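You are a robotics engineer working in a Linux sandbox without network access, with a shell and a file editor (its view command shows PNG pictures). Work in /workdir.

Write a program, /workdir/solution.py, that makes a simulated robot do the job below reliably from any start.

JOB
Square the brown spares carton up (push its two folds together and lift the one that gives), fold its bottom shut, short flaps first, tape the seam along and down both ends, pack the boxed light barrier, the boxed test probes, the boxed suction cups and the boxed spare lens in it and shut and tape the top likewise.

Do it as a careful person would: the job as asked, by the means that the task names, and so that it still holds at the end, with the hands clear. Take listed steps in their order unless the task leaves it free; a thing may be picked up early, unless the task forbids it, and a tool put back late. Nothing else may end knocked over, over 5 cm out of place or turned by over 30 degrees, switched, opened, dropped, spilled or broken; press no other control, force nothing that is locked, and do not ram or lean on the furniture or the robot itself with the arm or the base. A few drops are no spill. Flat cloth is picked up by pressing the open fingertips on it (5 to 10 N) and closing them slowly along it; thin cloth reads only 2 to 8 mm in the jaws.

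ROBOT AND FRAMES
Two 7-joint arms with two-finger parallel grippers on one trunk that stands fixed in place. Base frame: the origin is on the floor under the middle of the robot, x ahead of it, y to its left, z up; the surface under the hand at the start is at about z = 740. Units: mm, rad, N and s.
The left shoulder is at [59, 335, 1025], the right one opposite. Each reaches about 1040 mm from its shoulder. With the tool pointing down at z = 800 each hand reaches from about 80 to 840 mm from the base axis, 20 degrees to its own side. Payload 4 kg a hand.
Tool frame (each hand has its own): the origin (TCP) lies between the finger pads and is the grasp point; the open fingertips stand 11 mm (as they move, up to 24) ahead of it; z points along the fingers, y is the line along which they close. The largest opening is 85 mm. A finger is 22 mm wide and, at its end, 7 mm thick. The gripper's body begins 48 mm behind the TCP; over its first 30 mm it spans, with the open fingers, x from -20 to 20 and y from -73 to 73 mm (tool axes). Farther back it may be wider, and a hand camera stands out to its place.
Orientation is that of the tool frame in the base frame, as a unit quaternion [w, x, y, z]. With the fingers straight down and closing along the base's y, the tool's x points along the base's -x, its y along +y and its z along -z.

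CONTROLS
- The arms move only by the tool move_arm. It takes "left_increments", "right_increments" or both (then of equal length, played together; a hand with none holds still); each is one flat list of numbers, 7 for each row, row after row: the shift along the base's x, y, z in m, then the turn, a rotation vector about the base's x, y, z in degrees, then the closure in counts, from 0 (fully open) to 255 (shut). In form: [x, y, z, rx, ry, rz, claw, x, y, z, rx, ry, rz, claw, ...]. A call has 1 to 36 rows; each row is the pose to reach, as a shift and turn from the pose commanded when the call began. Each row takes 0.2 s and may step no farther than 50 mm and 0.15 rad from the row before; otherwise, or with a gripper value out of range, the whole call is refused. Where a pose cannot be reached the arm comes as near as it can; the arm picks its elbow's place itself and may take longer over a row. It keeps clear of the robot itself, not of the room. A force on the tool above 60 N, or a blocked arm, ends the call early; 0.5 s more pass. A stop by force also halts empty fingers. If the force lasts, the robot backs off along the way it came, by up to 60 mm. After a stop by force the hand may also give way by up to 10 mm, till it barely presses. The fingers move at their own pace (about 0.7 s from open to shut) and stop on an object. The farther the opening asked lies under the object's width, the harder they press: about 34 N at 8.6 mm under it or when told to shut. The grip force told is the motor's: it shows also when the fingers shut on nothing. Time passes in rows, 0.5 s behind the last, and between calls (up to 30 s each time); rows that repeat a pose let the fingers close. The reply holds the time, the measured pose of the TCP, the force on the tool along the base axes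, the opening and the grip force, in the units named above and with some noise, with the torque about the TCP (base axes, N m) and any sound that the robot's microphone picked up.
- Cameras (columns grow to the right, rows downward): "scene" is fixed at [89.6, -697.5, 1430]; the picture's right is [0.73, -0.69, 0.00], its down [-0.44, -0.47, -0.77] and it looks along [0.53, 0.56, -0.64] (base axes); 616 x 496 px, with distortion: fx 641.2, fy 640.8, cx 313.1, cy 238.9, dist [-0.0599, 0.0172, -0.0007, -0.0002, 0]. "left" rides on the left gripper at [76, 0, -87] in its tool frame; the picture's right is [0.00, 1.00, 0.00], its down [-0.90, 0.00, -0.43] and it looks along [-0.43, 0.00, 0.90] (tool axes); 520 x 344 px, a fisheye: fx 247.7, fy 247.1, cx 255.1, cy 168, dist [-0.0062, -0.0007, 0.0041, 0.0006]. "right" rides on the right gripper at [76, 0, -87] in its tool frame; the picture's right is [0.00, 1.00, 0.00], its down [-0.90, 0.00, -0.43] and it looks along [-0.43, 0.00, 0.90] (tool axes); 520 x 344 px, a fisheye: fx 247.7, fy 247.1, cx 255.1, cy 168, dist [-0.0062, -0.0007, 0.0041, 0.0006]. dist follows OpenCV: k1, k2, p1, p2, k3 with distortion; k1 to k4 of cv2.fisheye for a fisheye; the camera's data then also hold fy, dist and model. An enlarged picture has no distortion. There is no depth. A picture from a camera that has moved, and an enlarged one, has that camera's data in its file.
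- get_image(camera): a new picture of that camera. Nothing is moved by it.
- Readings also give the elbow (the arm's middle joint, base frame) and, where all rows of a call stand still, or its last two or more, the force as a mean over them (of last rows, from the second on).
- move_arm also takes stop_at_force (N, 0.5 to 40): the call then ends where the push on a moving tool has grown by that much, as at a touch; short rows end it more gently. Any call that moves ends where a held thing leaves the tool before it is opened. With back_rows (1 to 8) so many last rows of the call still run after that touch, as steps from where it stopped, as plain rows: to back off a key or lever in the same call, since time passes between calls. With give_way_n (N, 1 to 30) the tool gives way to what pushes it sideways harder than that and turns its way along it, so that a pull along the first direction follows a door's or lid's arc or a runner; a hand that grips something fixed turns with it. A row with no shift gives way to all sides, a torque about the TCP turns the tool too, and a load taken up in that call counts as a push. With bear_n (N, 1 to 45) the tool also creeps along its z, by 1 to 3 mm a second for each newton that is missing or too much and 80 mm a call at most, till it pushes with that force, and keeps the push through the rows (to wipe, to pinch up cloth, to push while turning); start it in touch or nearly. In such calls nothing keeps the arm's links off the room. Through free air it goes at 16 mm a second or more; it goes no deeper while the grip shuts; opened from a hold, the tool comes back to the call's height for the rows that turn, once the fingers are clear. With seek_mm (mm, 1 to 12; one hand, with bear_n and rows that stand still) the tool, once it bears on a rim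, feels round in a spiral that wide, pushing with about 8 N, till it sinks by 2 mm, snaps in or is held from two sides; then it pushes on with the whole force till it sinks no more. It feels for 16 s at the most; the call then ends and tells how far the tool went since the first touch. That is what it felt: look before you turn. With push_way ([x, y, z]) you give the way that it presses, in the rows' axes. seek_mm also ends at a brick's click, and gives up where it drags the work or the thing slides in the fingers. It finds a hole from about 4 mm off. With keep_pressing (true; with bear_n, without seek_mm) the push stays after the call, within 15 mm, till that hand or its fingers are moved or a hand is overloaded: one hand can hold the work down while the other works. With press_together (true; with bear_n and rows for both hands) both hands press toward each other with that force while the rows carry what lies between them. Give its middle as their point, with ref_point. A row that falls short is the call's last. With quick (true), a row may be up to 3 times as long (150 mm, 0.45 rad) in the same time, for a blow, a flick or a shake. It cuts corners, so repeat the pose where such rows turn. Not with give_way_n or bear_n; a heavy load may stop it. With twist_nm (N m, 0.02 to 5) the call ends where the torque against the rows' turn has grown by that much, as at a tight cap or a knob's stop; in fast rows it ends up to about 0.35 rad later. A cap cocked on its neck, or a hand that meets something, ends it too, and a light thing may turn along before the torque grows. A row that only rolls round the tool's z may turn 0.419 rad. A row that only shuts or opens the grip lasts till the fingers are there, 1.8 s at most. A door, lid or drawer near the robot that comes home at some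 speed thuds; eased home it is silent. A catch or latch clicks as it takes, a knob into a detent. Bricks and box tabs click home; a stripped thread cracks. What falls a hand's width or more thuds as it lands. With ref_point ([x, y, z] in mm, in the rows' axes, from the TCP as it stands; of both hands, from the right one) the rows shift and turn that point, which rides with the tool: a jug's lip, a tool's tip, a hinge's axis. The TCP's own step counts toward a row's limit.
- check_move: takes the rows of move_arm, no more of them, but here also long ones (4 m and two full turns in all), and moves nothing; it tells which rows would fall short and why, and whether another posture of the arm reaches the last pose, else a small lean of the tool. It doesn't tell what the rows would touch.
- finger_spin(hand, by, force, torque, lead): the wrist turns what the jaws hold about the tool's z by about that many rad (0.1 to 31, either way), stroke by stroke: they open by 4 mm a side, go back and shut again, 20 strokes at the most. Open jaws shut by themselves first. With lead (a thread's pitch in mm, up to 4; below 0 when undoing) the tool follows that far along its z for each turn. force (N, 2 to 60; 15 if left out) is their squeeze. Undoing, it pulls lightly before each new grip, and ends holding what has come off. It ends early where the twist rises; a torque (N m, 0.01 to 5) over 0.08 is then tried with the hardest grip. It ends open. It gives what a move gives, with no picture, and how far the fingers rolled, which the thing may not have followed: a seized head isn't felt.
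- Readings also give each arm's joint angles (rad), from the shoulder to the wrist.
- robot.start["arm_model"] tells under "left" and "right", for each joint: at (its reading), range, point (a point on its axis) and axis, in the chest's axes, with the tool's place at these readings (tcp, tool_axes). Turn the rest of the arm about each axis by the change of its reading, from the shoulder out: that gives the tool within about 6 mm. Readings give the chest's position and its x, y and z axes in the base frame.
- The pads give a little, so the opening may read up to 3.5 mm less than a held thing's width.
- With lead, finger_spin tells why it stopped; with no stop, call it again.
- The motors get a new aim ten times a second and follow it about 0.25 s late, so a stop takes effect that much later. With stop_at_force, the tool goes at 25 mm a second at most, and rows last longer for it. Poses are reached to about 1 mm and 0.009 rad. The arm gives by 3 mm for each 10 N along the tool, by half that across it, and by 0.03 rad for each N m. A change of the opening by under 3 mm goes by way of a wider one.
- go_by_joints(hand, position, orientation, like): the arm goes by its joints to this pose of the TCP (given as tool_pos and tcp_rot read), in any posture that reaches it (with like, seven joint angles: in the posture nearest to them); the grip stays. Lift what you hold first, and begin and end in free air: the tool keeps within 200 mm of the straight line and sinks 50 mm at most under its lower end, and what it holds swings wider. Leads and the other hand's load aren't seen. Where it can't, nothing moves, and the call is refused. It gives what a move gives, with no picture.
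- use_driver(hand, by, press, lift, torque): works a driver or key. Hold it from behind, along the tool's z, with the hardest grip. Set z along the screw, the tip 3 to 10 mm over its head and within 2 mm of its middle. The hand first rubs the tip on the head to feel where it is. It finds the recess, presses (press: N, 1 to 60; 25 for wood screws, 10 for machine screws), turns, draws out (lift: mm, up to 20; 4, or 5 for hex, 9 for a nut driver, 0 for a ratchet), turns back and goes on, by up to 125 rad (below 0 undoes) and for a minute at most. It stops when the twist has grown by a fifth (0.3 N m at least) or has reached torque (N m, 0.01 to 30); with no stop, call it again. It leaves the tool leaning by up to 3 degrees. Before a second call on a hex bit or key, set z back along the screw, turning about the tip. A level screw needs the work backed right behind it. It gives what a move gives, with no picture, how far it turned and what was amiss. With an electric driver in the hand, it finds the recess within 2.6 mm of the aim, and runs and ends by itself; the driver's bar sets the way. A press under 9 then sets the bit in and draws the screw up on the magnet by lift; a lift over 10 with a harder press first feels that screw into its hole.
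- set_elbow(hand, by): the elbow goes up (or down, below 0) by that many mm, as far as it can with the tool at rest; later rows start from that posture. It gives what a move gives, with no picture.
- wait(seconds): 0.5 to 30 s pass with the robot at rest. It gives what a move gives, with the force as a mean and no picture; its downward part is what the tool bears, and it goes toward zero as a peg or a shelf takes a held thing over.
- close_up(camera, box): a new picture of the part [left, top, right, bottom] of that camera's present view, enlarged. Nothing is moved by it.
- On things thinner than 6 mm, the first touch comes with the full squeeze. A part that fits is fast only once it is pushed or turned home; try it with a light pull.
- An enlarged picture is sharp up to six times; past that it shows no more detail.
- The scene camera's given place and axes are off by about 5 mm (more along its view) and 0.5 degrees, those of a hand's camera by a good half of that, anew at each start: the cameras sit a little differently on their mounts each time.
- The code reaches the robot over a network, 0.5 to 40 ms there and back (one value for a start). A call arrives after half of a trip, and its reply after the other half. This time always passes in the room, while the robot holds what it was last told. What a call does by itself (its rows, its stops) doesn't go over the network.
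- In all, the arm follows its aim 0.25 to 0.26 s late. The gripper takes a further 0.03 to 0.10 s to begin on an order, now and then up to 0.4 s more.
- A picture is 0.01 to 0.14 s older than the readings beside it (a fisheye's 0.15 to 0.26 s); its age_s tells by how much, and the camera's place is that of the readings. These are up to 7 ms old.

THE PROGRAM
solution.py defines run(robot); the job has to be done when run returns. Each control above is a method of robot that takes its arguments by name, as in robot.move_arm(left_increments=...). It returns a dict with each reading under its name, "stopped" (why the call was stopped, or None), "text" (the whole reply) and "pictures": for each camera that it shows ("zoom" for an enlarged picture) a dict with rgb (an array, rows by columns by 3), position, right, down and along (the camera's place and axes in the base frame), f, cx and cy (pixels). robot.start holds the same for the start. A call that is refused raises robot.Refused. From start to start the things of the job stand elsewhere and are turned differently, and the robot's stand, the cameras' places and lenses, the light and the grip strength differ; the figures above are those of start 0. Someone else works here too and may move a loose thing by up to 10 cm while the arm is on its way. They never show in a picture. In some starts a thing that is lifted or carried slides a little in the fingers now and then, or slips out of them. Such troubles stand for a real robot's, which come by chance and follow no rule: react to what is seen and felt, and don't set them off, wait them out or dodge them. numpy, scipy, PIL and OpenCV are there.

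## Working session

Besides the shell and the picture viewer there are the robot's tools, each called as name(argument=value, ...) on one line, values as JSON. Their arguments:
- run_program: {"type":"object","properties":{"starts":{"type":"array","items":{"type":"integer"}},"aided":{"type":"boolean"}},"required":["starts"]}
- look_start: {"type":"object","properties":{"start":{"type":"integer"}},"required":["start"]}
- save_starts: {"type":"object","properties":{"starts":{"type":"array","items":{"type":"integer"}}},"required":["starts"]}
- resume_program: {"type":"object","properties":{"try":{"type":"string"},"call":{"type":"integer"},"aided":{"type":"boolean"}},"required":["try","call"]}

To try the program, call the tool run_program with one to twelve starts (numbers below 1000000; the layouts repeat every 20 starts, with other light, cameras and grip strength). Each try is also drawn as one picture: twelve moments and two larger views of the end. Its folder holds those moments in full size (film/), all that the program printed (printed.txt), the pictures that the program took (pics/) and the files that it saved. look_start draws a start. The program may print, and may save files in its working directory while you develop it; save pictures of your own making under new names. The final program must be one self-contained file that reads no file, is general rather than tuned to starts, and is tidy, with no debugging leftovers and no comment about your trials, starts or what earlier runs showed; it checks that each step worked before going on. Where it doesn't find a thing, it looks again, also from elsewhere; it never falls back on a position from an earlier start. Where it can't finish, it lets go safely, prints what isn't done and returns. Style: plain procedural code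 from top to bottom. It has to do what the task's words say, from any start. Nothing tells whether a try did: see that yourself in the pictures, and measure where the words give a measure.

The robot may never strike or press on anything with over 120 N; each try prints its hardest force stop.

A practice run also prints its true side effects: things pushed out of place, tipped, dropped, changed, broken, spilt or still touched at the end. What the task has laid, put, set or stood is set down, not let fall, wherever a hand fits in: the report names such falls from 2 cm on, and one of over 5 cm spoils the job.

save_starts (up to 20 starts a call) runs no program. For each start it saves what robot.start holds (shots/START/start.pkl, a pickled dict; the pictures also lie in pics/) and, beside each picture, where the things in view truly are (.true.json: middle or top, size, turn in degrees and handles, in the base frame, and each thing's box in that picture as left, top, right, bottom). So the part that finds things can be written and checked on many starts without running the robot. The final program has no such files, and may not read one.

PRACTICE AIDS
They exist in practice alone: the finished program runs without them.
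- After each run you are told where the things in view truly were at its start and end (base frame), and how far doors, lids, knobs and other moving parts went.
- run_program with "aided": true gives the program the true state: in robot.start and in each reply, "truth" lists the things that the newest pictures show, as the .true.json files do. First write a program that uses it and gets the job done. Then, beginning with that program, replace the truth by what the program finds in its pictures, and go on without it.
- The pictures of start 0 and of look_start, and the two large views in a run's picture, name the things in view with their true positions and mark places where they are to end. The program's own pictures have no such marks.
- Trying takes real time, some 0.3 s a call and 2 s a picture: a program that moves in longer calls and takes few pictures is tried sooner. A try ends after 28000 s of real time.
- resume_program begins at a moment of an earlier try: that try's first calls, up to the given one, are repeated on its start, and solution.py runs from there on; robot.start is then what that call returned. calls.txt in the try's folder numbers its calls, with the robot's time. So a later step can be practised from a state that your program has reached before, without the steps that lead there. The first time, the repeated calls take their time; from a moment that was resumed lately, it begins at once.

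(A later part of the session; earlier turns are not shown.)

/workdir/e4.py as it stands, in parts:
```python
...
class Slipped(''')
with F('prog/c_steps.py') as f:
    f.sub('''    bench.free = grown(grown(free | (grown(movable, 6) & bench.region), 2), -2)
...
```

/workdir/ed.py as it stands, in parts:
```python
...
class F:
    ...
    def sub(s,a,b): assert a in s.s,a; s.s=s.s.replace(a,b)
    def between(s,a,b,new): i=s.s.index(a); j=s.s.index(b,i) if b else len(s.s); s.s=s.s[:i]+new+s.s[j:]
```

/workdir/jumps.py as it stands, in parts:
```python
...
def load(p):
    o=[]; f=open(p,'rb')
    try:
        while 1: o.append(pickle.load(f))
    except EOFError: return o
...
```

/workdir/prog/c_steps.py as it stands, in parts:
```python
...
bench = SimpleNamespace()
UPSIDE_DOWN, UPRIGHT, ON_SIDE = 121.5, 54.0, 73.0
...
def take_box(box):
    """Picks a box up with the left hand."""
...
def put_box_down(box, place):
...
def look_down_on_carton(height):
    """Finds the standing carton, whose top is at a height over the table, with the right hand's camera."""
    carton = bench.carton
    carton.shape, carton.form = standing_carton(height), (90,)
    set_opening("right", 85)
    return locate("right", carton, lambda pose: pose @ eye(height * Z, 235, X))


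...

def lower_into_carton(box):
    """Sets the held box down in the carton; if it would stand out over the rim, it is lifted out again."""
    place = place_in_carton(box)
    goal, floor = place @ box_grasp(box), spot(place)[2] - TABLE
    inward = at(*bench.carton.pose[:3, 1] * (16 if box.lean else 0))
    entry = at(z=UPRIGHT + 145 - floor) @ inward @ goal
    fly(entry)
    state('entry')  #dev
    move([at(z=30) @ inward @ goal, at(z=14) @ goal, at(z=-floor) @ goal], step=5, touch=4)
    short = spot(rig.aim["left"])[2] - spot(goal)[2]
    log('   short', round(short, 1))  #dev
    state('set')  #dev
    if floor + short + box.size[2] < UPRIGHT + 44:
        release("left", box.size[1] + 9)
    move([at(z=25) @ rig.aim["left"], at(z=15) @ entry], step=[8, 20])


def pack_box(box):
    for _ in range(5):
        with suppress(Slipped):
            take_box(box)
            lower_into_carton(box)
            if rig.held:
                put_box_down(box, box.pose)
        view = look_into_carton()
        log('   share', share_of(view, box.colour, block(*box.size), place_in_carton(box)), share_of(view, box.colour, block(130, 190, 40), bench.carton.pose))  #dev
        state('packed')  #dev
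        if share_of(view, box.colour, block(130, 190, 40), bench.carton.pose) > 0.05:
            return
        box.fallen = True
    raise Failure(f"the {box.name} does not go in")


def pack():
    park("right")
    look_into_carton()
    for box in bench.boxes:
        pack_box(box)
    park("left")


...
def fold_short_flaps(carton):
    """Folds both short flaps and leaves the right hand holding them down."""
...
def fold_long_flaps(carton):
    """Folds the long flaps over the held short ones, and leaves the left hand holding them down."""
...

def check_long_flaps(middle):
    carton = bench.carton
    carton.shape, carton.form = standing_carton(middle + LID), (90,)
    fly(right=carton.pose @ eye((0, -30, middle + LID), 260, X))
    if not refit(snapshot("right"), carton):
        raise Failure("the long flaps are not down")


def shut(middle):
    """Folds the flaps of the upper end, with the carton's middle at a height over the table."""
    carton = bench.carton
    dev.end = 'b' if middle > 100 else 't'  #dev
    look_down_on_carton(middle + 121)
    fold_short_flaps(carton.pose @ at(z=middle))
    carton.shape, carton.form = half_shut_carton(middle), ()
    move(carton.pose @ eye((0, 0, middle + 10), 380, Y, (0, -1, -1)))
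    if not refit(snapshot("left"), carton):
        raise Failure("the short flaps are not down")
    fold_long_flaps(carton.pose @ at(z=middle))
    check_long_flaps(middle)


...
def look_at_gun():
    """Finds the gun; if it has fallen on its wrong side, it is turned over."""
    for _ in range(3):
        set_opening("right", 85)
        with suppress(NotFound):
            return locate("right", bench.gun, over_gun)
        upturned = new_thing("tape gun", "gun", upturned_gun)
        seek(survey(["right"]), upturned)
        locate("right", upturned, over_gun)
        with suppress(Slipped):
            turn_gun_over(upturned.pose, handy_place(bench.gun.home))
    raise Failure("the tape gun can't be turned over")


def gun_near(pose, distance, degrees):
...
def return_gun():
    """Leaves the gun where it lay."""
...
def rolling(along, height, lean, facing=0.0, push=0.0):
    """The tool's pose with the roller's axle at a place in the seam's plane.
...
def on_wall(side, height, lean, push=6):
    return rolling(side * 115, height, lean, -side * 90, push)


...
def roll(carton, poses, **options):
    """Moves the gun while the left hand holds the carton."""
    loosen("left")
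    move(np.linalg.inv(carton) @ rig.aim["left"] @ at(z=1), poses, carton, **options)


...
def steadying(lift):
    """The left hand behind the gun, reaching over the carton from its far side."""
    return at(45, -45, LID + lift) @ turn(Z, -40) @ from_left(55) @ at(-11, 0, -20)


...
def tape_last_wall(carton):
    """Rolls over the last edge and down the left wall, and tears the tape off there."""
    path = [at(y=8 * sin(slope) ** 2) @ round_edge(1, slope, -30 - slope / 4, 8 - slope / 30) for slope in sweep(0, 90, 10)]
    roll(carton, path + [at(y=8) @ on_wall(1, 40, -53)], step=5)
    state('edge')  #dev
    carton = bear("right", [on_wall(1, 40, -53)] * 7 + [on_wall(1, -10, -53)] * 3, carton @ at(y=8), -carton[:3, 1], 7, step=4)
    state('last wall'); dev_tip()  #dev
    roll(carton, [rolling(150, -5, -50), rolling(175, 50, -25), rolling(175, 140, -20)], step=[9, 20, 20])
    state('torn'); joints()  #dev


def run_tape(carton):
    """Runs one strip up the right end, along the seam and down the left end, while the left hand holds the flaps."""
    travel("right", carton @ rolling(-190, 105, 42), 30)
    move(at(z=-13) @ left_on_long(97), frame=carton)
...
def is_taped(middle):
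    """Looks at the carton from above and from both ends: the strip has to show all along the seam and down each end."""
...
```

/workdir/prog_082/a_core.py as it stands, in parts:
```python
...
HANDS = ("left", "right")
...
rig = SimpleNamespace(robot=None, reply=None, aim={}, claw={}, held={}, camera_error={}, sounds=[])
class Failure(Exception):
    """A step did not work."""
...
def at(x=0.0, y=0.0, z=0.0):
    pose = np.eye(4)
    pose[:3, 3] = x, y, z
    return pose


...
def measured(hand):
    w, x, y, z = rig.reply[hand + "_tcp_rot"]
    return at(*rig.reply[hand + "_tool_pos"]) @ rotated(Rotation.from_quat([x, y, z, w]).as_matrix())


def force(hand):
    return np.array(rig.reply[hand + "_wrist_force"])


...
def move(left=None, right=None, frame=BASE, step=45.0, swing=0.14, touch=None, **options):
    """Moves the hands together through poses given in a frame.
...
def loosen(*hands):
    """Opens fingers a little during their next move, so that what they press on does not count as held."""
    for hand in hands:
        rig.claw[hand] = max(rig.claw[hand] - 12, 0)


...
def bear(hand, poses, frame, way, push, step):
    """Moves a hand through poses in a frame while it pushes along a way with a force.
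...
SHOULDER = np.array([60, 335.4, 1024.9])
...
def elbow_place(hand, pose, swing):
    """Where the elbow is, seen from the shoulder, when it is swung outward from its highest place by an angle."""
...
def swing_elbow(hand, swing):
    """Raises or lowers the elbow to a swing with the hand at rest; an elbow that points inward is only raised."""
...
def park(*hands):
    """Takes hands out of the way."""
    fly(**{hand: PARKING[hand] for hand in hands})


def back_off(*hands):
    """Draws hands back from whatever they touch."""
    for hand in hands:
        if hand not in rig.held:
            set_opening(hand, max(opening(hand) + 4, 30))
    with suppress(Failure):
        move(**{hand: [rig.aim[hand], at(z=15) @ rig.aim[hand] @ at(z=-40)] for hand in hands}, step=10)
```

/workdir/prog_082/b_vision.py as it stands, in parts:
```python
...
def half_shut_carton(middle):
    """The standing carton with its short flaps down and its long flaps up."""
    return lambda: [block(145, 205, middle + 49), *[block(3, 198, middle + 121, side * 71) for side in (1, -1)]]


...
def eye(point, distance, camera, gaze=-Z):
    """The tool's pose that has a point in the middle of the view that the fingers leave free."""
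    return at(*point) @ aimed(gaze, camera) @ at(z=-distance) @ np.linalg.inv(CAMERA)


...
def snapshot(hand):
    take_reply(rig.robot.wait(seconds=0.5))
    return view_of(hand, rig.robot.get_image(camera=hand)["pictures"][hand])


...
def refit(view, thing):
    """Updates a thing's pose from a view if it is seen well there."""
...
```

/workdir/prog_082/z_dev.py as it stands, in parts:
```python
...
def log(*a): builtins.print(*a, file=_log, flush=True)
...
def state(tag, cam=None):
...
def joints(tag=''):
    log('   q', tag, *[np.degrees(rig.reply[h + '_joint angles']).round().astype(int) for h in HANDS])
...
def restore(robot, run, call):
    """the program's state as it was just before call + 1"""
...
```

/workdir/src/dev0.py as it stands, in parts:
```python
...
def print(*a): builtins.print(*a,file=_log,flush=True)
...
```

```bash
cd /workdir; python3 - <<'EOF'
import pickle, numpy as np
f=open('/workdir/runs/082_start156/calls.pkl','rb'); C=[]
try:
    while 1: C.append(pickle.load(f))
except EOFError: pass
for c in C:
    if 212<=c[0]<=238:
        r=c[3]; t=[x for x in (r.get('truth') or []) if x['name']=='brown spares carton']
        print(c[0],c[1],r.get('clock'),r.get('left_tool_pos'),r.get('left_elbow'),r.get('left_wrist_force'),(t[0]['centre'],t[0]['yaw']) if t and c[1]=='get_image' else '', [l for l in r['text'].splitlines() if 'heard' in l])
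EOF
ls runs/082_start156/film; sed -n '/STEP tape the top/,$p' runs/082_start159/log.txt | grep -v "as much as" | cut -c1-150 | head -0; grep -n -B22 TROUBLE runs/082_start159/log.txt | cut -c1-170
```

```text
212 move_arm 506.5 [431.2, -67.5, 825.2] [266.7, 128.2, 1333.3] [-3.4, 18.0, 6.1]  []
213 move_arm 508.3 [424.9, -45.6, 824.9] [272.2, 142.7, 1338.6] [0.2, -0.3, 0.8]  []
214 move_arm 510.2 [419.7, -22.6, 1056.7] [122.0, 270.2, 1437.2] [-1.0, 1.4, 0.0]  []
215 go_by_joints 515.1 [419.7, -22.8, 1056.2] [122.0, 270.2, 1437.2] [-0.1, 0.3, -0.5]  []
216 go_by_joints 521.7 [438.8, -125.3, 1091.4] [209.2, 180.6, 1387.3] [-0.1, 0.4, -0.3]  []
217 move_arm 522.9 [438.8, -125.3, 1091.4] [209.2, 180.6, 1387.3] [-0.4, 0.0, 0.5]  []
218 wait 523.9 [438.8, -125.3, 1091.4] [209.2, 180.6, 1387.3] [-0.3, -0.4, 0.7]  []
219 get_image None None None None ([526.0, -177.0, 792.0], -82.0) []
220 go_by_joints 528.4 [554.7, 213.4, 1040.1] [278.0, 345.3, 1382.5] [0.9, -0.2, -0.4]  []
221 move_arm 529.7 [555.5, 214.7, 872.1] [334.4, 350.9, 1343.7] [0.2, 0.7, 0.2]  []
222 wait 530.8 [555.4, 214.6, 872.3] [335.9, 350.6, 1343.1] [-0.7, 0.3, -0.3]  []
223 get_image None None None None ([526.0, -177.0, 792.0], -82.0) []
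224 move_arm 532.0 [556.6, 215.2, 807.0] [365.5, 356.8, 1310.7] [0.0, -0.1, 0.4]  []
225 move_arm 533.9 [556.5, 213.5, 774.8] [383.7, 359.4, 1293.9] [0.5, 0.3, -0.1]  []
226 move_arm 535.1 [556.3, 213.4, 774.9] [383.7, 359.4, 1293.9] [-0.2, -0.9, -0.5]  []
227 move_arm 536.2 [556.3, 214.5, 824.4] [357.1, 354.7, 1319.5] [-0.7, -0.5, -1.0]  []
228 move_arm 537.9 [558.2, 214.4, 1040.2] [280.1, 343.0, 1382.0] [0.1, 0.2, -0.1]  []
229 go_by_joints 542.1 [460.3, -207.0, 1039.5] [234.1, 153.1, 1363.1] [0.1, 0.1, -0.9]  []
230 move_arm 543.0 [458.0, -207.9, 974.8] [244.3, 146.7, 1354.7] [0.4, 0.1, -0.6]  []
231 move_arm 550.8 [461.0, -215.4, 804.2] [301.5, 109.3, 1290.1] [-1.2, 1.4, 1.9]  []
232 move_arm 552.1 [461.9, -221.6, 799.3] [298.6, 103.5, 1283.8] [-0.1, 0.7, 0.8]  []
233 move_arm 553.0 [461.1, -222.3, 799.2] [298.6, 103.5, 1283.8] [-0.8, -0.7, 0.7]  []
234 move_arm 556.2 [460.1, -206.6, 988.3] [246.3, 154.4, 1358.2] [-0.3, 0.0, -0.5]  []
235 move_arm 557.1 [460.3, -206.7, 1038.4] [238.5, 158.6, 1362.7] [0.6, 0.0, -0.1]  []
236 go_by_joints 558.8 [448.2, -123.6, 1091.3] [223.0, 179.7, 1384.9] [1.0, 0.4, 0.8]  []
237 wait 559.8 [448.2, -124.0, 1091.0] [221.6, 179.1, 1383.6] [-0.3, 0.5, 0.5]  []
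238 get_image None None None None ([531.0, -202.0, 792.0], -83.0) []
00_0s.png
01_58s.png
02_112s.png
03_158s.png
04_211s.png
05_269s.png
06_339s.png
07_441s.png
08_618s.png
09_725s.png
10_842s.png
11_943s.png
54-   fit t355 tape gun [ 539. -467.] 9.6  q1.00 err [ 0.3 -1.1] -0.4
55-   handy 0 0 0
56-gun up    t371 #163  F [-1.3  2.4 15. ] [ 1.2  0.  -2.9] w 56 22 
57-   q  [  40   32    8  119 -115   42  -34] [-19   6  25 121 -59  41 -85]
58-   gun tipped -0.0 match 0.83
59-   tip believed -0.0 true -0.0 roller [   3.1 -191.8] carton [2.4 2.2]
60-   q elbow 95 by -206 moved 0.1 [  41   32    9  121 -119   43  -32] [ -87   74 -106   82   32   65    0]
61-   bear -0.6 [-2.1  2.1 23.4] [ 1.5 -5.7 -4.9] ['rip']
62-start     t391 #172  F [-2.1  2.1 23.4] [ 1.5 -5.7 -4.9] w 61 22 {'rip': 1}
63-   q elbow 80 by -72 moved 0.7 [  40   32    8  121 -119   42  -32] [ -85   53 -124  117   66   54  -39]
64-corner    t404 #175  F [-1.9  3.4 23.7] [ 1.6 -3.6  9.3] w 69 22 {'rip': 2}
65-   bear -6.2 [-1.7  2.4 22.8] [ 0.5 -0.9  4.5] ['rip', 'rip']
66-   q elbow 60 by -33 moved 0.2 [  40   32    8  121 -119   42  -32] [ -72   38 -129  123   76   65  -59]
67-middle    t411 #178  F [-3.1  3.3 23.8] [ 0.1 -0.7  3.3] w 73 22 {'rip': 2}
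68-   tip believed -0.0 true -0.8 roller [-1.6  5.1] carton [ 7.1 13.7]
69-   felt [ 0.2 -0.6  6.2]
70-   q middle [  40   32    8  121 -119   42  -31] [ -64   27 -127  121   72   62  -69]
71-alone     t422 #182  F [-0.5 -0.4 -0.2] [ 0.1 -0.2  6.1] w 75 22 {'rip': 2}
72-steady    t425 #183  F [ 2.3 -9.  20.3] [ 0.6 -0.4  5.8] w 37 22 
73-   q  [ 10  70 -57  56  -5  55 -95] [ -59  -15 -116  110   49   51  -57]
74-edge      t434 #184  F [ 0.3 -6.  22.9] [-0.1  1.6 12.1] w 40 23 {'rip': 1}
75-   bear 32.3 [ 0.4 -6.1 22.7] [ 0.3  1.4 13.3] ['rip', 'rip', 'rip', 'rip', 'rip']
76:   TROUBLE the right hand finds nothing to press on
```

```bash
cd /workdir; grep -A1 -h SLIPPED runs/0[5-8]*/log.txt | grep -E "boxed|tape gun" | tr -s ' ' | tr '\n' ';'; echo; grep -B3 -A14 "SLIPPED   t723" runs/082_start149/log.txt | cut -c1-140; echo; grep -h "short " runs/07[04]*/log.txt runs/082*/log.txt | awk '{print int($2+0.5)}' | sort -n | uniq -c | tr '\n' ';'
```

```text
 tape gun [ 344.3 -549.7 1023.3]; tape gun [ 402.3 -572.5 991.7]; boxed spare lens [374.4 128.9 834. ]; boxed spare lens [ 453.7 -160.2 1039.2]; boxed test probes [492.1 188.1 819. ]; boxed spare lens [546.2 120.6 832.5]; tape gun [ 389. -642.6 1019.7]; boxed spare lens [ 458.6 -133.5 1057.4];
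packed    t710 #322  F [-0.5  0.6 -0.1] [0.1 0.6 0.3] w 85 49 
   fit t718 pare lens [537. 115.] 25.7  q0.83 err [-0.1  0.1] -0.3
gripped   t722 #329  F [-0.3  0.   1.1] [-0.4 -0.2 -0.4] w 48 49 
SLIPPED   t723 #331  F [0.4 0.2 0.3] [ 0.  -0.4  0.2] w 38 49 
    boxed spare lens [546.2 120.6 832.5]
   fit t732 carton [ 453. -191.] 7.7 [83.9] q0.85 err [ 1.1 -1. ] -0.3 th 88
   share 0.0 0.007959787
packed    t732 #335  F [ 0.2 -0.7 -0.2] [ 0.5 -0.3  0.4] w 85 49 
   fallen {(66, 48, 40): (2924, np.float64(0.95)), (66, 40, 48): (2377, np.float64(0.83)), (48, 40, 66): (1881, np.float64(0.76))}
   fit t760 pare lens [542. 117.] 24.8  q0.78 err [-0.2 -0. ] -0.2
gripped   t764 #353  F [-0.3  1.2  0. ] [-0.2  0.2 -0.1] w 48 49 
lifted    t766 #354  F [0.9 0.1 0. ] [-0.5 -0.2 -0.6] w 48 49 
entry     t773 #357  F [ 0.5 -0.3 -0.7] [-0.1  0.2 -0.6] w 48 49 
   stop: stopped in row 36 (left hand): the force on the tool changed by as much as was asked; the commanded pose now lies on the row's line
   short -0.9
set       t781 #358  F [-0.5 -0.2  0.6] [ 0.5 -1.1 -0.5] w 48 49 
   fit t788 carton [ 453. -191.] 8.0 [84.9] q0.86 err [ 1.1 -0.7] 0.0 th 88
   share 0.9113097 0.15510646

      3 -1;     79 0;     10 1;      1 3;      1 4;      1 5;      1 6;      1 9;      1 17;      2 29;      3 30;
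```

```bash
cd /workdir; grep -n -B9 -A3 TROUBLE runs/082_start142/log.txt | cut -c1-150; echo; grep -A32 TROUBLE runs/082_start159/log.txt | grep -E "tape (r|l|t)|bear|tip|felt|carton" | cut -c1-150; echo; grep -h -E "^   bear" runs/074*/log.txt runs/082*/log.txt | awk '{print int($2)}' | paste - - - | awk '{print $3}' | sort -n | tr '\n' ' '
```

```text
60-   tip believed -2.5 true -2.3 roller [-3.7 13. ] carton [6.  8.6]
61-   felt [-0.5  1.8  1.5]
62-   q middle [  39   33    8  119 -118   42  -32] [ -58   28 -122  118   71   65  -68]
63-alone     t353 #153  F [ 0.2 -0.2  0.3] [ 0.7 -0.9  5.7] w 76 22 {'rip': 2}
64-   q elbow 15 by 25 moved 0.2 [ 10  70 -56  54  -5  57 -95] [ -82  -12 -142  107   54   57  -60]
65-steady    t358 #155  F [ 0.6 -1.2 21.9] [0.4 0.3 5.9] w 36 22 
66-   q  [ 10  70 -56  54  -5  57 -95] [ -82  -12 -142  107   54   57  -60]
67-edge      t366 #156  F [-0.5 -0.1 22.9] [ 0.5  0.3 -3.5] w 40 22 {'rip': 1}
68-   stop: stopped in row 18 (right hand): the arm was blocked (arm near the robot's body); the commanded pose is now the measured one F [ 0.7 -0.1  
69:   TROUBLE stopped in row 18 (right hand): the arm was blocked (arm near the robot's body); the commanded pose is now the measured one
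70-trouble   t371 #158  F [ 0.7 -0.1  2.4] [ 0.6  0.7 -4.6] w 39 22 {'rip': 2}
71-   REFUSED right [-56.   7.   0. 122. -60.  48. -72.] it found no way there; nothing moved
72-   q  [  7   8  -1  84   0  88 -98] [ -78  -27 -148   79   50   85  -42]

   fit t492 carton [ 461. -171.] 17.9 [96.9] q0.88 err [-0.6 -1.3] 0.9 th 88
   fit t494 carton [ 461. -170.] 18.1 [97.] q0.88 err [-1.  -0.3] 1.1 th 88
   tape right [46 46 44 44 43 43 41 39 41 45 43  5  0  0  0  0]
   tape left [ 3  0 -1  0  0  0 -1  0  0  0 -1  0 -1  0 -1  0]
   tape top [70 64 63 64 64 65 65 65 66 66 66]
   gun tipped -0.5 match 0.74
   tip believed -0.5 true -0.1 roller [   4.3 -191.4] carton [1.7 1.3]
   bear -1.2 [-2.9  6.4 26.7] [ 2.3 -5.9 -5.3] ['rip']
   bear -0.9 [-2.1  4.7 25.4] [ 0.8 -0.8  3.4] ['rip']
   tip believed -0.5 true -0.2 roller [-2.3 10.5] carton [4.2 7.6]

-6 -2 -2 -1 -1 -1 -1 -1 -1  0 0 0 0 0 0 0 0 0 0 1 1 1 1 1 1 2 3 3 5 5 6 7 7 7 7 8 8 8 9 10 10 10 10 11 11 12 13 16 
```

```bash
cd /workdir; grep -h "^edge" runs/074*/log.txt runs/082*/log.txt | sed -E 's/.*\] \[ *([-0-9. ]+)\].*/\1/' | awk '{print int($3+10.5)-10}' | sort -n | uniq -c | tr '\n' ';'; echo; grep -h -B1 "^last wall" runs/082*/log.txt | grep bear | awk '{print int($2)}' | sort -n | tr '\n' ' '; echo; grep -n "^def " kin.py u.py | cut -c1-100; python3 - <<'EOF'
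import pickle, numpy as np
from scipy.spatial.transform import Rotation as R
np.set_printoptions(precision=0,suppress=True)
def calls(p):
    f=open(p+'/calls.pkl','rb'); C=[]
    try:
        while 1: C.append(pickle.load(f))
    except EOFError: return C
import glob
def seg(p,a,b):
    t=np.clip((p-a)@(b-a)/((b-a)@(b-a)),0,1); return np.linalg.norm(p-a-t*(b-a))
def wrist(r,h):
    w,x,y,z=r[h+'_tcp_rot']; return np.array(r[h+'_tool_pos'])-309*R.from_quat([x,y,z,w]).as_matrix()[:,2]
for d in sorted(glob.glob('/workdir/runs/082*'))+['/workdir/runs/074_start134']:
  for c in calls(d):
    if c[2].get('push_way') and c[2]['push_way'][1]<-.5:
        r=c[3]; W=wrist(r,'right'); E=np.array(r['left_elbow']); S=np.array([60,335,1025.]); LW=wrist(r,'left')
        print(d[-3:],c[0],'RW',W,'RE',np.array(r['right_elbow']),'LE',E,'d up %.0f fore %.0f'%(seg(W,S,E),seg(W,E,LW)),(r['stopped'] or '')[:20])
EOF
```

```text
     11 -5;     32 -4;      4 -3;      1 -2;      1 12;
2 2 3 4 4 5 5 8 8 9 9 10 10 10 10 10 11 12 12 12 13 14 14 
kin.py:3:def setq(h,q):
kin.py:6:def show(h,tag):
kin.py:9:def walk(h,P,tag=None):
kin.py:16:def lift(h,tag=None,lim=15):
u.py:6:def loadpic(f):
u.py:8:def mkview(im,err=(0,0,0)):
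u.py:11:def proj(view,P):
u.py:15:def draw(img,view,parts,pose,sc=1,col=(255,0,255)):
u.py:21:def big(view,sc): return cv2.resize(view.picture['rgb'],None,fx=sc,fy=sc,interpolation=cv2.I
u.py:22:def maskpic(view):
u.py:26:def save(ims,cols=3,name='a'):
142 157 RW [ 137.  137. 1152.] RE [  23.  -74. 1358.] LE [ 450.  267. 1174.] d up 199 fore 339 stopped in row 18 (r
142 229 RW [ 129.  141. 1141.] RE [ 212.  -91. 1335.] LE [ 448.  282. 1183.] d up 197 fore 351 
142 437 RW [ 182.  196. 1070.] RE [ 226.  -36. 1275.] LE [ 461.  248. 1123.] d up 110 fore 288 
144 168 RW [ 132.  137. 1130.] RE [ 211.  -89. 1334.] LE [ 450.  266. 1172.] d up 193 fore 346 
144 374 RW [ 173.  186. 1063.] RE [ 224.  -37. 1277.] LE [ 460.  244. 1120.] d up 121 fore 298 
147 171 RW [ 133.  128. 1124.] RE [  27.  -65. 1350.] LE [ 445.  257. 1170.] d up 196 fore 341 
147 376 RW [ 166.  175. 1057.] RE [ 223.  -38. 1281.] LE [ 461.  242. 1122.] d up 132 fore 310 
148 199 RW [ 141.  143. 1138.] RE [  22.  -62. 1346.] LE [ 446.  262. 1172.] d up 185 fore 329 
148 405 RW [ 182.  188. 1072.] RE [ 232.  -42. 1280.] LE [ 463.  246. 1122.] d up 118 fore 291 
149 200 RW [ 121.  101. 1127.] RE [  14.  -81. 1360.] LE [ 448.  266. 1173.] d up 228 fore 370 
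149 460 RW [ 170.  179. 1060.] RE [ 230.  -38. 1280.] LE [ 459.  244. 1121.] d up 127 fore 303 
152 186 RW [ 145.  158. 1137.] RE [ 204.  -81. 1331.] LE [ 450.  263. 1169.] d up 172 fore 324 
152 393 RW [ 179.  195. 1067.] RE [ 226.  -38. 1276.] LE [ 460.  246. 1123.] d up 111 fore 291 
154 166 RW [ 119.  116. 1133.] RE [  22.  -77. 1360.] LE [ 447.  282. 1178.] d up 219 fore 370 
154 402 RW [ 159.  181. 1059.] RE [ 215.  -36. 1281.] LE [ 464.  261. 1129.] d up 134 fore 323 
155 181 RW [ 132.  141. 1126.] RE [  28.  -61. 1346.] LE [ 447.  266. 1174.] d up 187 fore 343 
155 407 RW [ 165.  174. 1061.] RE [ 232.  -43. 1281.] LE [ 461.  250. 1123.] d up 136 fore 312 
156 152 RW [ 126.  126. 1136.] RE [ 208.  -96. 1342.] LE [ 451.  272. 1174.] d up 208 fore 359 
157 171 RW [ 141.  138. 1137.] RE [ 202.  -92. 1340.] LE [ 446.  261. 1171.] d up 189 fore 331 
157 383 RW [ 177.  182. 1067.] RE [ 228.  -42. 1280.] LE [ 461.  245. 1118.] d up 124 fore 295 
158 181 RW [ 118.  108. 1128.] RE [  20.  -79. 1362.] LE [ 448.  271. 1175.] d up 224 fore 372 
158 386 RW [ 163.  168. 1060.] RE [ 232.  -44. 1282.] LE [ 461.  244. 1122.] d up 140 fore 314 
159 185 RW [ 127.  117. 1122.] RE [  19.  -70. 1350.] LE [ 450.  270. 1176.] d up 211 fore 361 
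159 260 RW [ 113.  150. 1130.] RE [ 204.  -77. 1329.] LE [ 446.  307. 1189.] d up 194 fore 372 
159 467 RW [ 187.  199. 1074.] RE [ 225.  -36. 1278.] LE [ 461.  243. 1120.] d up 105 fore 281 
134 183 RW [ 134.  173. 1128.] RE [ 199.  -67. 1320.] LE [ 449.  299. 1177.] d up 168 fore 342 
134 446 RW [ 194.  248. 1112.] RE [ 158.  -13. 1284.] LE [ 464.  281. 1130.] d up 83 fore 273 
134 447 RW [ 196.  253. 1109.] RE [  75.    9. 1271.] LE [ 464.  281. 1130.] d up 78 fore 271 
134 448 RW [ 194.  254. 1107.] RE [  74.   11. 1267.] LE [ 464.  281. 1130.] d up 76 fore 273 
```

```bash
cd /workdir; python3 - <<'EOF'
import pickle, numpy as np, glob
exec(open('prog/a_core.py').read())
np.set_printoptions(precision=0,suppress=True)
def calls(p):
    f=open(p+'/calls.pkl','rb'); C=[]
    try:
        while 1: C.append(pickle.load(f))
    except EOFError: return C
def sw(r):
    rig.reply=r; P=measured('right'); e=np.array(r['right_elbow'])-SHOULDER*(1,-1,1)
    return min(range(-120,120),key=lambda s:np.linalg.norm(elbow_place('right',P,s)-e))
n=0
for d in sorted(glob.glob('/workdir/runs/082*'))[:9]:
  C=calls(d)
  for i,c in enumerate(C):
    if c[2].get('push_way') and c[2]['push_way'][1]<-.5 and (c[3]['right_tool_pos'][2]>960 or n<2):
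        n+=c[3]['right_tool_pos'][2]<=960
        print(d[-3:],c[0],[(x[1][:4],sw(x[3])) for x in C[i-5:i+3] if 'right_elbow' in x[3]],np.degrees(C[i-2][3]['right_joint angles']),np.degrees(c[3]['right_joint angles']))
EOF
```

```text
142 157 [('go_b', 39), ('move', -29), ('move', -29), ('set_', -11), ('move', -18), ('move', -17), ('move', -12)] [ -82.  -12. -142.  107.   54.   57.  -60.] [ -85.  -38. -154.   97.   54.   67.  -65.]
142 229 [('go_b', 41), ('move', 24), ('move', 24), ('set_', 17), ('move', 26), ('move', 26), ('move', 12)] [ 23.  16. -58. 106.  68.  80. -73.] [ 59.  43. -37.  97.  76.  98. -82.]
142 437 [('go_b', 45), ('move', 40), ('move', 40), ('set_', 21), ('move', 25), ('move', 23), ('move', 17)] [ 39.  28. -43. 104.  71.  84. -87.] [ 61.  54. -29.  85.  75.  98. -84.]
144 168 [('go_b', 41), ('move', 24), ('move', 24), ('set_', 20), ('move', 24), ('move', 25), ('move', 11)] [ 22.  18. -62. 108.  73.  82. -78.] [ 59.  43. -35.  98.  78.  98. -84.]
144 374 [('go_b', 45), ('move', 40), ('move', 41), ('set_', 19), ('move', 23), ('move', 23), ('move', 15)] [ 40.  26. -41. 108.  73.  82. -90.] [ 62.  53. -28.  88.  77.  96. -86.]
147 171 [('go_b', 37), ('move', -26), ('move', -26), ('set_', -11), ('move', -17), ('move', -16), ('move', -9)] [ -82.  -12. -144.  110.   58.   57.  -67.] [ -87.  -39. -157.  101.   59.   66.  -72.]
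148 199 [('go_b', 37), ('move', -29), ('move', -29), ('set_', -10), ('move', -17), ('move', -18), ('move', -11)] [ -88.  -11. -149.  106.   53.   60.  -61.] [ -86.  -39. -155.   96.   53.   67.  -65.]
149 200 [('move', 39), ('go_b', 39), ('move', -18), ('move', -18), ('move', -17), ('move', -16), ('move', -7)] [ -58.  -14. -113.  113.   54.   47.  -60.] [ -84.  -36. -155.  106.   62.   62.  -74.]
152 186 [('move', 27), ('set_', 27), ('set_', 27), ('set_', 27), ('move', 22), ('move', 22), ('move', 11)] [ 21.  23. -67. 104.  72.  89. -78.] [ 61.  43. -31.  93.  74.  98. -80.]
154 166 [('go_b', 42), ('move', -25), ('move', -25), ('set_', -10), ('move', -15), ('move', -15), ('move', -8)] [ -81.   -9. -142.  111.   58.   55.  -63.] [ -85.  -37. -157.  103.   60.   64.  -72.]
155 181 [('go_b', 39), ('move', -27), ('move', -27), ('set_', -14), ('move', -16), ('move', -16), ('move', -11)] [ -77.  -13. -137.  109.   56.   55.  -64.] [ -87.  -40. -157.   98.   58.   66.  -70.]
156 152 [('move', 44), ('go_b', 44), ('move', 21), ('move', 21), ('move', 24), ('move', 24), ('move', 8)] [ 16.  18. -68. 108.  71.  83. -76.] [ 59.  41. -35. 100.  76.  97. -83.]
```

```bash
cd /workdir; cat jumps.py | head -30; python3 jumps.py 2>&1 | tail -12 | cut -c1-160
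```

```text
# usage: jumps.py rundirs : things that changed place between pictures
import sys,pickle,numpy as np,os
def load(p):
    o=[]; f=open(p,'rb')
    try:
        while 1: o.append(pickle.load(f))
    except EOFError: return o
for d in sys.argv[1:]:
    if not os.path.exists(d+'/calls.pkl'): continue
    C=load(d+'/calls.pkl'); last={}; out=[]; near={}
    for c in C:
        n,k,kw,r=c[:4]
        if 'left_tool_pos' in r:
            for name,(p,y,n0) in last.items():
                near[name]=min(near.get(name,1e9),*[np.linalg.norm(np.array(r[h+'_tool_pos'])-p) for h in('left','right')])
        if k!='get_image' or not r.get('truth'): continue
        for t in r['truth']:
            if 'centre' not in t or 'now' in t or 'roll' in t['name'] or t['centre'][2]>790: continue
            p=np.array(t['centre']); name=t['name']
            if name in last and np.linalg.norm(p-last[name][0])>8 and near.get(name,1e9)>(150 if 'carton' in name else 70) and not('boxed' in name and np.linalg.norm(last[name][0][:2]-[450,-150])<130 and n>200):
                out.append('%s #%d-%d t%.0f by %s near %.0f'%(name,last[name][2],n,r.get('clock',0),(p-last[name][0]).round(),near.get(name,0)))
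            last[name]=(p,t.get('yaw'),n); near[name]=1e9
    if out: print(d,len(C),'; '.join(out)[:300])
```

```bash
cd /workdir; python3 jumps.py runs/07[04]* runs/082* runs/06[12]* 2>&1 | cut -c6-200; echo; python3 - <<'EOF'
import re,glob,numpy as np
# carton shifts between consecutive looks while packing
for f in sorted(glob.glob('/workdir/runs/0[6-8]*/log.txt')):
    s=open(f).read()
    if 'STEP pack' not in s: continue
    s=s.split('STEP pack')[1].split('STEP')[0]
    P=np.array([[float(v) for v in m] for m in re.findall(r'carton \[ *(-?\d+)\. +(-?\d+)\.\]',s)])
    if len(P)>1:
        d=np.linalg.norm(np.diff(P,axis=0),axis=1)
        if d.max()>5: print(f[14:27],np.diff(P,axis=0).astype(int).tolist(),re.findall(r'short (\S+)',s))
EOF
```

```text
074_start113 453 brown spares carton #74-79 t0 by [ 6. 10. -6.] near 334
074_start120 443 brown spares carton #103-108 t0 by [13. 10. -9.] near 336
074_start121 443 brown spares carton #103-108 t0 by [10. 12. -9.] near 336
074_start123 463 brown spares carton #79-84 t0 by [ 5. 13. -7.] near 336
074_start125 466 brown spares carton #89-94 t0 by [ 4. 11. -6.] near 336
074_start126 502 brown spares carton #95-100 t0 by [ 5. 10. -6.] near 335
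074_start130 454 brown spares carton #89-94 t0 by [10. 11. -9.] near 335
074_start131 430 brown spares carton #90-95 t0 by [ 5. 11. -6.] near 337
074_start134 497 brown spares carton #85-90 t0 by [ 4. 13. -7.] near 338
074_start137 455 brown spares carton #100-105 t0 by [ 3.  8. -6.] near 335
082_start142 474 brown spares carton #79-84 t0 by [ 7. 10. -5.] near 335
082_start144 414 brown spares carton #89-94 t0 by [ 2. 12. -5.] near 338
082_start147 415 brown spares carton #93-98 t0 by [ 5. 10. -6.] near 337
082_start148 444 brown spares carton #121-126 t0 by [ 6. 13. -7.] near 336
082_start149 499 brown spares carton #123-128 t0 by [ 9. 11. -7.] near 339
082_start152 432 brown spares carton #103-108 t0 by [ 5. 12. -7.] near 337
082_start154 454 brown spares carton #75-80 t0 by [ 9. 11. -9.] near 337
082_start155 446 brown spares carton #103-108 t0 by [ 3.  9. -6.] near 336
082_start156 433 brown spares carton #74-79 t0 by [ 6. 12. -8.] near 338
082_start157 422 brown spares carton #81-86 t0 by [ 6. 10. -6.] near 337
082_start158 427 brown spares carton #103-108 t0 by [ 4. 11. -6.] near 334
082_start159 503 brown spares carton #108-113 t0 by [ 5. 10. -6.] near 336
061_start100 510 brown spares carton #103-108 t0 by [ 8. 12. -9.] near 337
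061_start103 445 brown spares carton #79-84 t0 by [ 6.  9. -7.] near 335
061_start104 427 brown spares carton #89-94 t0 by [ 7.  9. -6.] near 336
061_start106 461 brown spares carton #95-100 t0 by [ 5. 14. -7.] near 336
061_start110 179 brown spares carton #89-94 t0 by [ 4. 11. -6.] near 336
061_start111 414 brown spares carton #90-95 t0 by [ 4.  9. -6.] near 339
061_start112 429 brown spares carton #103-108 t0 by [ 4. 10. -6.] near 339
062_start108 482 brown spares carton #121-126 t0 by [11.  7. -8.] near 337
062_start113 643 brown spares carton #74-79 t0 by [ 6. 11. -6.] near 334
062_start115 427 brown spares carton #103-108 t0 by [ 4.  8. -6.] near 336
062_start116 419 brown spares carton #74-79 t0 by [ 6. 10. -6.] near 336
062_start118 462 brown spares carton #124-129 t0 by [ 5. 12. -6.] near 335
062_start127 429 brown spares carton #93-98 t0 by [ 4.  9. -6.] near 337

082_start156/ [[4, -24], [0, 1], [0, 0], [1, 0], [-1, 0], [0, -1], [0, 2], [0, 0]] ['16.8', '28.6', '-0.2', '30.0', '30.0', '29.1', '30.1']
```

```bash
cd /workdir; cat > e5.py <<'EOF'
from ed import F
with F('prog/c_steps.py') as f:
    f.sub('''def lower_into_carton(box):
    """Sets the held box down in the carton; if it would stand out over the rim, it is lifted out again."""''',
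'''def lower_into_carton(box, leeway):
    """Sets the held box down in the carton, unless it stops more than a leeway above its place or over the rim."""''')
    f.sub('''    if floor + short + box.size[2] < UPRIGHT + 44:''', '''    if short < leeway and floor + short + box.size[2] < UPRIGHT + 44:''')
    f.sub('''    for _ in range(5):
        with suppress(Slipped):
            take_box(box)
            lower_into_carton(box)
            if rig.held:
                put_box_down(box, box.pose)
''', '''    leeway = 11
    for _ in range(5):
        with suppress(Slipped):
            take_box(box)
            lower_into_carton(box, leeway)
            if rig.held:
                leeway += 20
                put_box_down(box, box.pose)
''')
    f.between('''    look_down_on_carton(middle + 121)
    fold_short_flaps(''', '''    fold_long_flaps(carton.pose @ at(z=middle))''', '''    for _ in range(3):
        look_down_on_carton(middle + 121)
        with suppress(Failure):
            fold_short_flaps(carton.pose @ at(z=middle))
            if short_flaps_are_down(middle):
                break
        log('   SHORT FLAPS UP')  #dev
        back_off(*HANDS)
        park(*HANDS)
    else:
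        raise Failure("the short flaps do not go down")
''')
    f.sub('''def check_long_flaps(middle):''', '''def short_flaps_are_down(middle):
    carton = bench.carton
    carton.shape, carton.form = half_shut_carton(middle), ()
    move(carton.pose @ eye((0, 0, middle + 10), 380, Y, (0, -1, -1)))
    return refit(snapshot("left"), carton)


def check_long_flaps(middle):''')
    f.sub('''    state('edge')  #dev
    carton = bear("right", [on_wall(1, 40, -53)] * 7 + [on_wall(1, -10, -53)] * 3, carton @ at(y=8), -carton[:3, 1], 7, step=4)
''', '''    state('edge')  #dev
    carton = carton @ at(y=8)
    for _ in range(4):
        if force("right")[2] > 2:  # The carton has slid along, and the roller still stands on its top.
            carton = carton @ at(y=9)
            roll(carton, [on_wall(1, 40, -53)] * 3, step=4)
            state('farther')  #dev
    down_the_wall = [on_wall(1, 40, -53)] * 7 + [on_wall(1, -10, -53)] * 3
    carton = bear("right", down_the_wall, carton, -carton[:3, 1], 7, step=4)
''')
EOF
python3 e5.py; sed -n '/^def shut/,/^# ---/p' prog/c_steps.py
cat > prog/x2.py <<'EOF'
def run(robot):
    restore(robot, '082_start159', 183)
    try:
        felt = at(0.2, -0.6, 6.2) @ bench.carton.pose @ at(z=UPSIDE_DOWN); carton = bench.carton.pose @ at(z=UPSIDE_DOWN)
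        tape_last_wall(felt); loosen("left")
        move([steadying(25), at(105, 275) @ steadying(200)], frame=carton, step=[8, 45])
        for pose in (rolling(0, 135, 10), rolling(-190, 130, 40)):
            swing_elbow("right", 42); move(right=pose, frame=carton)
        swing_elbow("right", 15); return_gun(); park(*HANDS); log(is_taped(UPSIDE_DOWN))
    except Failure as e:
        log('FAILED', e); joints()
EOF
cat > prog/x3.py <<'EOF'
def run(robot):
    global short_flaps_are_down
    restore(robot, '082_start156', 214)
    real, count = short_flaps_are_down, []
    def short_flaps_are_down(m):
        count.append(1); return real(m) and len(count) > 1
    try:
        pack(); shut(UPRIGHT); state('held', 'scene')
    except Failure as e:
        log('FAILED', e); joints()
EOF
./mk.sh a_core.py b_vision.py c_steps.py z_dev.py x2.py
```

```text
def shut(middle):
    """Folds the flaps of the upper end, with the carton's middle at a height over the table."""
    carton = bench.carton
    dev.end = 'b' if middle > 100 else 't'  #dev
    for _ in range(3):
        look_down_on_carton(middle + 121)
        with suppress(Failure):
            fold_short_flaps(carton.pose @ at(z=middle))
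            if short_flaps_are_down(middle):
                break
        log('   SHORT FLAPS UP')  #dev
        back_off(*HANDS)
        park(*HANDS)
    else:
        raise Failure("the short flaps do not go down")
    fold_long_flaps(carton.pose @ at(z=middle))
    check_long_flaps(middle)


# ---------------------------------------------------------------- taping
```

resume_program(try="082_start159", call=183, aided=true)

```text
start 159: the program ran to its end; ended at 519 s after 37 calls; force stops 0; side effects: none; picture: runs/083_start159/film.png
truly, at the start (base frame, mm): boxed light barrier middle [399.0, 197.0, 756.0], turned -107.0 degrees; brown spares carton inside top [612.0, -87.0, 813.0], turned 148.0 degrees; boxed test probes middle [391.0, 84.0, 753.0], turned -133.0 degrees; boxed suction cups middle [490.0, 196.0, 757.0], turned 59.0 degrees; boxed spare lens middle [583.0, 267.0, 760.0], turned 47.0 degrees; brown spares carton left top flap middle [570.0, -210.0, 748.0], turned to 0.0 degrees (shut 90.0, open 0.0); brown spares carton front top flap middle [542.0, -197.0, 742.0], turned to 0.0 degrees (shut 90.0, open 0.0); brown spares carton back top flap middle [424.0, -122.0, 751.0], turned to 0.0 degrees (shut 90.0, open 0.0); brown spares carton left wall middle [614.0, -140.0, 748.0], turned to 2.0 degrees (shut 90.0, open 0.0); brown spares carton right top flap middle [401.0, -102.0, 744.0], turned to -0.0 degrees (shut 90.0, open 0.0); brown spares carton back wall middle [470.0, -49.0, 751.0], turned to 178.0 degrees (shut 90.0, open 0.0); red tape gun middle [539.0, -466.0, 769.0], turned 10.0 degrees; brown spares carton left bottom flap middle [658.0, -71.0, 748.0], turned to 0.0 degrees (shut 90.0, open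 0.0); brown spares carton front bottom flap middle [635.0, -51.0, 742.0], turned to 0.0 degrees (shut 90.0, open 0.0); cream tape roll middle [430.0, 360.0, 764.0], turned -90.0 degrees; brown spares carton back bottom flap middle [517.0, 24.0, 751.0], turned to 0.0 degrees (shut 90.0, open 0.0)
truly, at the end (base frame, mm): brown spares carton middle [391.0, -220.0, 861.0], turned -71.0 degrees; boxed light barrier middle [399.0, 197.0, 756.0], turned -107.0 degrees; brown spares carton inside top [460.0, -197.0, 906.0], turned -71.0 degrees; boxed test probes middle [559.0, 127.0, 753.0], turned -134.0 degrees; boxed suction cups middle [494.0, 220.0, 757.0], turned 59.0 degrees; boxed spare lens middle [583.0, 267.0, 760.0], turned 47.0 degrees; brown spares carton right bottom flap middle [482.0, -261.0, 908.0], turned to 90.0 degrees (shut 90.0, open 0.0); brown spares carton right wall middle [493.0, -296.0, 861.0], turned to 87.9 degrees (shut 90.0, open 0.0); cream tape roll middle [430.0, 360.0, 764.0], turned -90.0 degrees; brown spares carton front bottom flap middle [425.0, -208.0, 912.0], turned to 90.3 degrees (shut 90.0, open 0.0); brown tape roll middle [460.0, -660.0, 764.0], turned -90.0 degrees; red tape gun middle [547.0, -466.0, 769.0], turned 9.0 degrees; brown spares carton back bottom flap middle [495.0, -190.0, 912.0], turned to 90.3 degrees (shut 90.0, open 0.0); brown spares carton right top flap middle [493.0, -296.0, 779.0], turned to -0.0 degrees (shut 90.0, open 0.0); brown spares carton left bottom flap middle [438.0, -137.0, 908.0], turned to 90.0 degrees (shut 90.0, open 0.0); brown spares carton back wall middle [529.0, -179.0, 861.0], turned to 92.1 degrees (shut 90.0, open 0.0)
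truly, parts that move: brown spares carton left top flap turns from 90 (shut) to 0 (open) degrees: 0 at the start, 0 to 0.4 on the way, 0.2 at the end; brown spares carton front top flap turns from 90 (shut) to 0 (open) degrees: 0 at the start, -3.6 to 1.4 on the way, -0.4 at the end; brown spares carton back top flap turns from 90 (shut) to 0 (open) degrees: 0 at the start, -0.5 to 3.6 on the way, 1.2 at the end; brown spares carton left wall turns from 90 (shut) to 0 (open) degrees: 2 at the start, 2 to 97.7 on the way, 87.9 at the end; brown spares carton right top flap turns from 90 (shut) to 0 (open) degrees: -0 at the start, -0.1 to -0 on the way, -0 at the end; brown spares carton back wall turns from 90 (shut) to 0 (open) degrees: 178 at the start, 82.3 to 178 on the way, 92.1 at the end; brown spares carton left bottom flap turns from 90 (shut) to 0 (open) degrees: 0 at the start, 0 to 94.9 on the way, 90 at the end; brown spares carton front bottom flap turns from 90 (shut) to 0 (open) degrees: 0 at the start, 0 to 90.3 on the way, 90.3 at the end
```

```bash
cd /workdir; cat runs/083_*/log.txt | grep -v "^   q " | cut -c1-150; ./mk.sh a_core.py b_vision.py c_steps.py z_dev.py x3.py
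```

```text
edge      t434 #184  F [ 2.9 -8.  20.8] [ 0.1  1.7 12.5] w 41 23 {'rip': 1}
farther   t436 #185  F [ 2.  -4.1 22.6] [ 0.8 -0.3 10. ] w 45 23 
farther   t439 #186  F [ 1.4 -4.8 23.2] [-0.7 -0.3 -4.2] w 49 22 
   bear 12.9 [ 1.5 -3.7 23.1] [-1.3  6.6 -3.7] ['rip', 'rip', 'rip']
last wall t444 #187  F [ 1.5 -3.7 23.1] [-1.3  6.6 -3.7] w 49 22 {'rip': 2}
   tip believed -0.0 true 0.6 roller [ -0.5 116. ] carton [ 3.9 13.6]
torn      t448 #189  F [-0.7 -2.8 24.6] [ 0.5  0.  -4.2] w 53 22 {'snap': 1}
   stop: stopped in row 9 (right hand): the force on the tool changed by as much as was asked; the commanded pose now lies on the row's line, as far a
gun down  t478 #199  F [-0.2 -0.9  0. ] [ 0.5 -0.7  0. ] w 56 52 
   fit t486 tape gun [ 546. -468.] 8.6  q0.99 err [-0.7 -1.6] -0.4
   fit t501 carton [ 459. -199.] 19.4 [97.1] q0.88 err [-0.3 -0.2] 0.4 th 88
   tape right [46 49 50 50 49 46 45 44 45 49 49  5 -1  0  0  0]
   tape left [49 47 46 45 44 44 44 44 44 46 50 15 -1  0  0  0]
   tape top [68 63 62 63 64 64 65 65 66 66 66]
True
```

resume_program(try="082_start156", call=214, aided=true)

```text
start 156: the program ran to its end; ended at 672 s after 99 calls; force stops 0; side effects: sp sensor was dropped, not set down; boxed light barrier was let fall 19 cm into its place; picture: runs/084_start156/film.png
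truly, at the start (base frame, mm): brown spares carton middle [385.0, -78.0, 742.0], turned -103.0 degrees; boxed light barrier middle [474.0, 95.0, 756.0], turned 77.0 degrees; brown spares carton inside top [341.0, -68.0, 813.0], turned -103.0 degrees; boxed test probes middle [440.0, 214.0, 753.0], turned -160.0 degrees; boxed suction cups middle [612.0, 133.0, 757.0], turned -142.0 degrees; boxed spare lens middle [319.0, 181.0, 760.0], turned -166.0 degrees; leaflet middle [703.0, -195.0, 873.0], turned -89.0 degrees; brown spares carton back top flap middle [439.0, -233.0, 751.0], turned to 0.0 degrees (shut 90.0, open 0.0); cream tape roll middle [600.0, 300.0, 764.0], turned -90.0 degrees; brown spares carton front top flap middle [469.0, -96.0, 742.0], turned to 0.0 degrees (shut 90.0, open 0.0); brown spares carton left top flap middle [472.0, -66.0, 748.0], turned to 0.0 degrees (shut 90.0, open 0.0); brown spares carton back wall middle [354.0, -214.0, 751.0], turned to 178.0 degrees (shut 90.0, open 0.0); cream tape roll middle [330.0, 310.0, 764.0], turned -90.0 degrees; brown spares carton left wall middle [391.0, -48.0, 748.0], turned to 2.0 degrees (shut 90.0, open 0.0); brown spares carton back bottom flap middle [270.0, -195.0, 751.0], turned to 0.0 degrees (shut 90.0, open 0.0); brown spares carton front bottom flap middle [301.0, -59.0, 742.0], turned to 0.0 degrees (shut 90.0, open 0.0)
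truly, at the end (base frame, mm): brown spares carton middle [526.0, -177.0, 792.0], turned -82.0 degrees; boxed light barrier middle [488.0, 243.0, 756.0], turned 112.0 degrees; brown spares carton inside top [455.0, -188.0, 748.0], turned -82.0 degrees; boxed test probes middle [437.0, 214.0, 753.0], turned -158.0 degrees; boxed suction cups middle [612.0, 133.0, 757.0], turned -142.0 degrees; boxed spare lens middle [319.0, 181.0, 760.0], turned -166.0 degrees; cream tape roll middle [600.0, 300.0, 764.0], turned -90.0 degrees; cream tape roll middle [330.0, 310.0, 764.0], turned -90.0 degrees; black antistatic tote middle [800.0, 220.0, 767.0], turned -85.0 degrees; brown spares carton right top flap middle [470.0, -291.0, 875.0], turned to 0.0 degrees (shut 90.0, open 0.0); brown spares carton left top flap middle [441.0, -89.0, 875.0], turned to 0.0 degrees (shut 90.0, open 0.0); red tape gun middle [446.0, -515.0, 769.0], turned 10.0 degrees; brown spares carton left wall middle [441.0, -89.0, 792.0], turned to 88.1 degrees (shut 90.0, open 0.0); brown spares carton left bottom flap middle [447.0, -124.0, 746.0], turned to 89.8 degrees (shut 90.0, open 0.0); brown spares carton back top flap middle [386.0, -202.0, 879.0], turned to 1.3 degrees (shut 90.0, open 0.0); brown spares carton right wall middle [470.0, -291.0, 792.0], turned to 88.1 degrees (shut 90.0, open 0.0)
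truly, parts that move: brown spares carton back top flap turns from 90 (shut) to 0 (open) degrees: 0 at the start, -0.2 to 4.9 on the way, 1.3 at the end; brown spares carton front top flap turns from 90 (shut) to 0 (open) degrees: 0 at the start, -4.4 to 2.5 on the way, -1 at the end; brown spares carton left top flap turns from 90 (shut) to 0 (open) degrees: 0 at the start, 0 to 0 on the way, 0 at the end; brown spares carton back wall turns from 90 (shut) to 0 (open) degrees: 178 at the start, 84.1 to 178 on the way, 91.9 at the end; brown spares carton left wall turns from 90 (shut) to 0 (open) degrees: 2 at the start, 2 to 95.9 on the way, 88.1 at the end; brown spares carton back bottom flap turns from 90 (shut) to 0 (open) degrees: 0 at the start, -0.3 to 90.3 on the way, 90.1 at the end; brown spares carton front bottom flap turns from 90 (shut) to 0 (open) degrees: 0 at the start, 0 to 90.3 on the way, 90.1 at the end; brown spares carton left bottom flap turns from 90 (shut) to 0 (open) degrees: 0 at the start, 0 to 95.2 on the way, 89.8 at the end
```

```bash
cd /workdir; cat runs/084_*/log.txt | grep -E "short|SHORT|carton|FAILED|held|stop|SLIP" | grep -v "as much as" | cut -c1-150
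```

```text
   fit t524 carton [ 458. -190.] 8.0 [84.3] q0.84 err [ 2.4 -0.3] -0.0 th 88
SLIPPED   t538 #229  F [0.  0.5 1.1] [-0.7  0.4 -0.2] w 36 49 {'thud': 1}
   stop: stopped (left hand): the held thing left the tool; the commanded pose is now the measured one
   fit t546 carton [ 458. -189.] 7.9 [85.] q0.85 err [2.5 0.3] -0.1 th 88
FAILED the boxed light barrier can't be picked up
```

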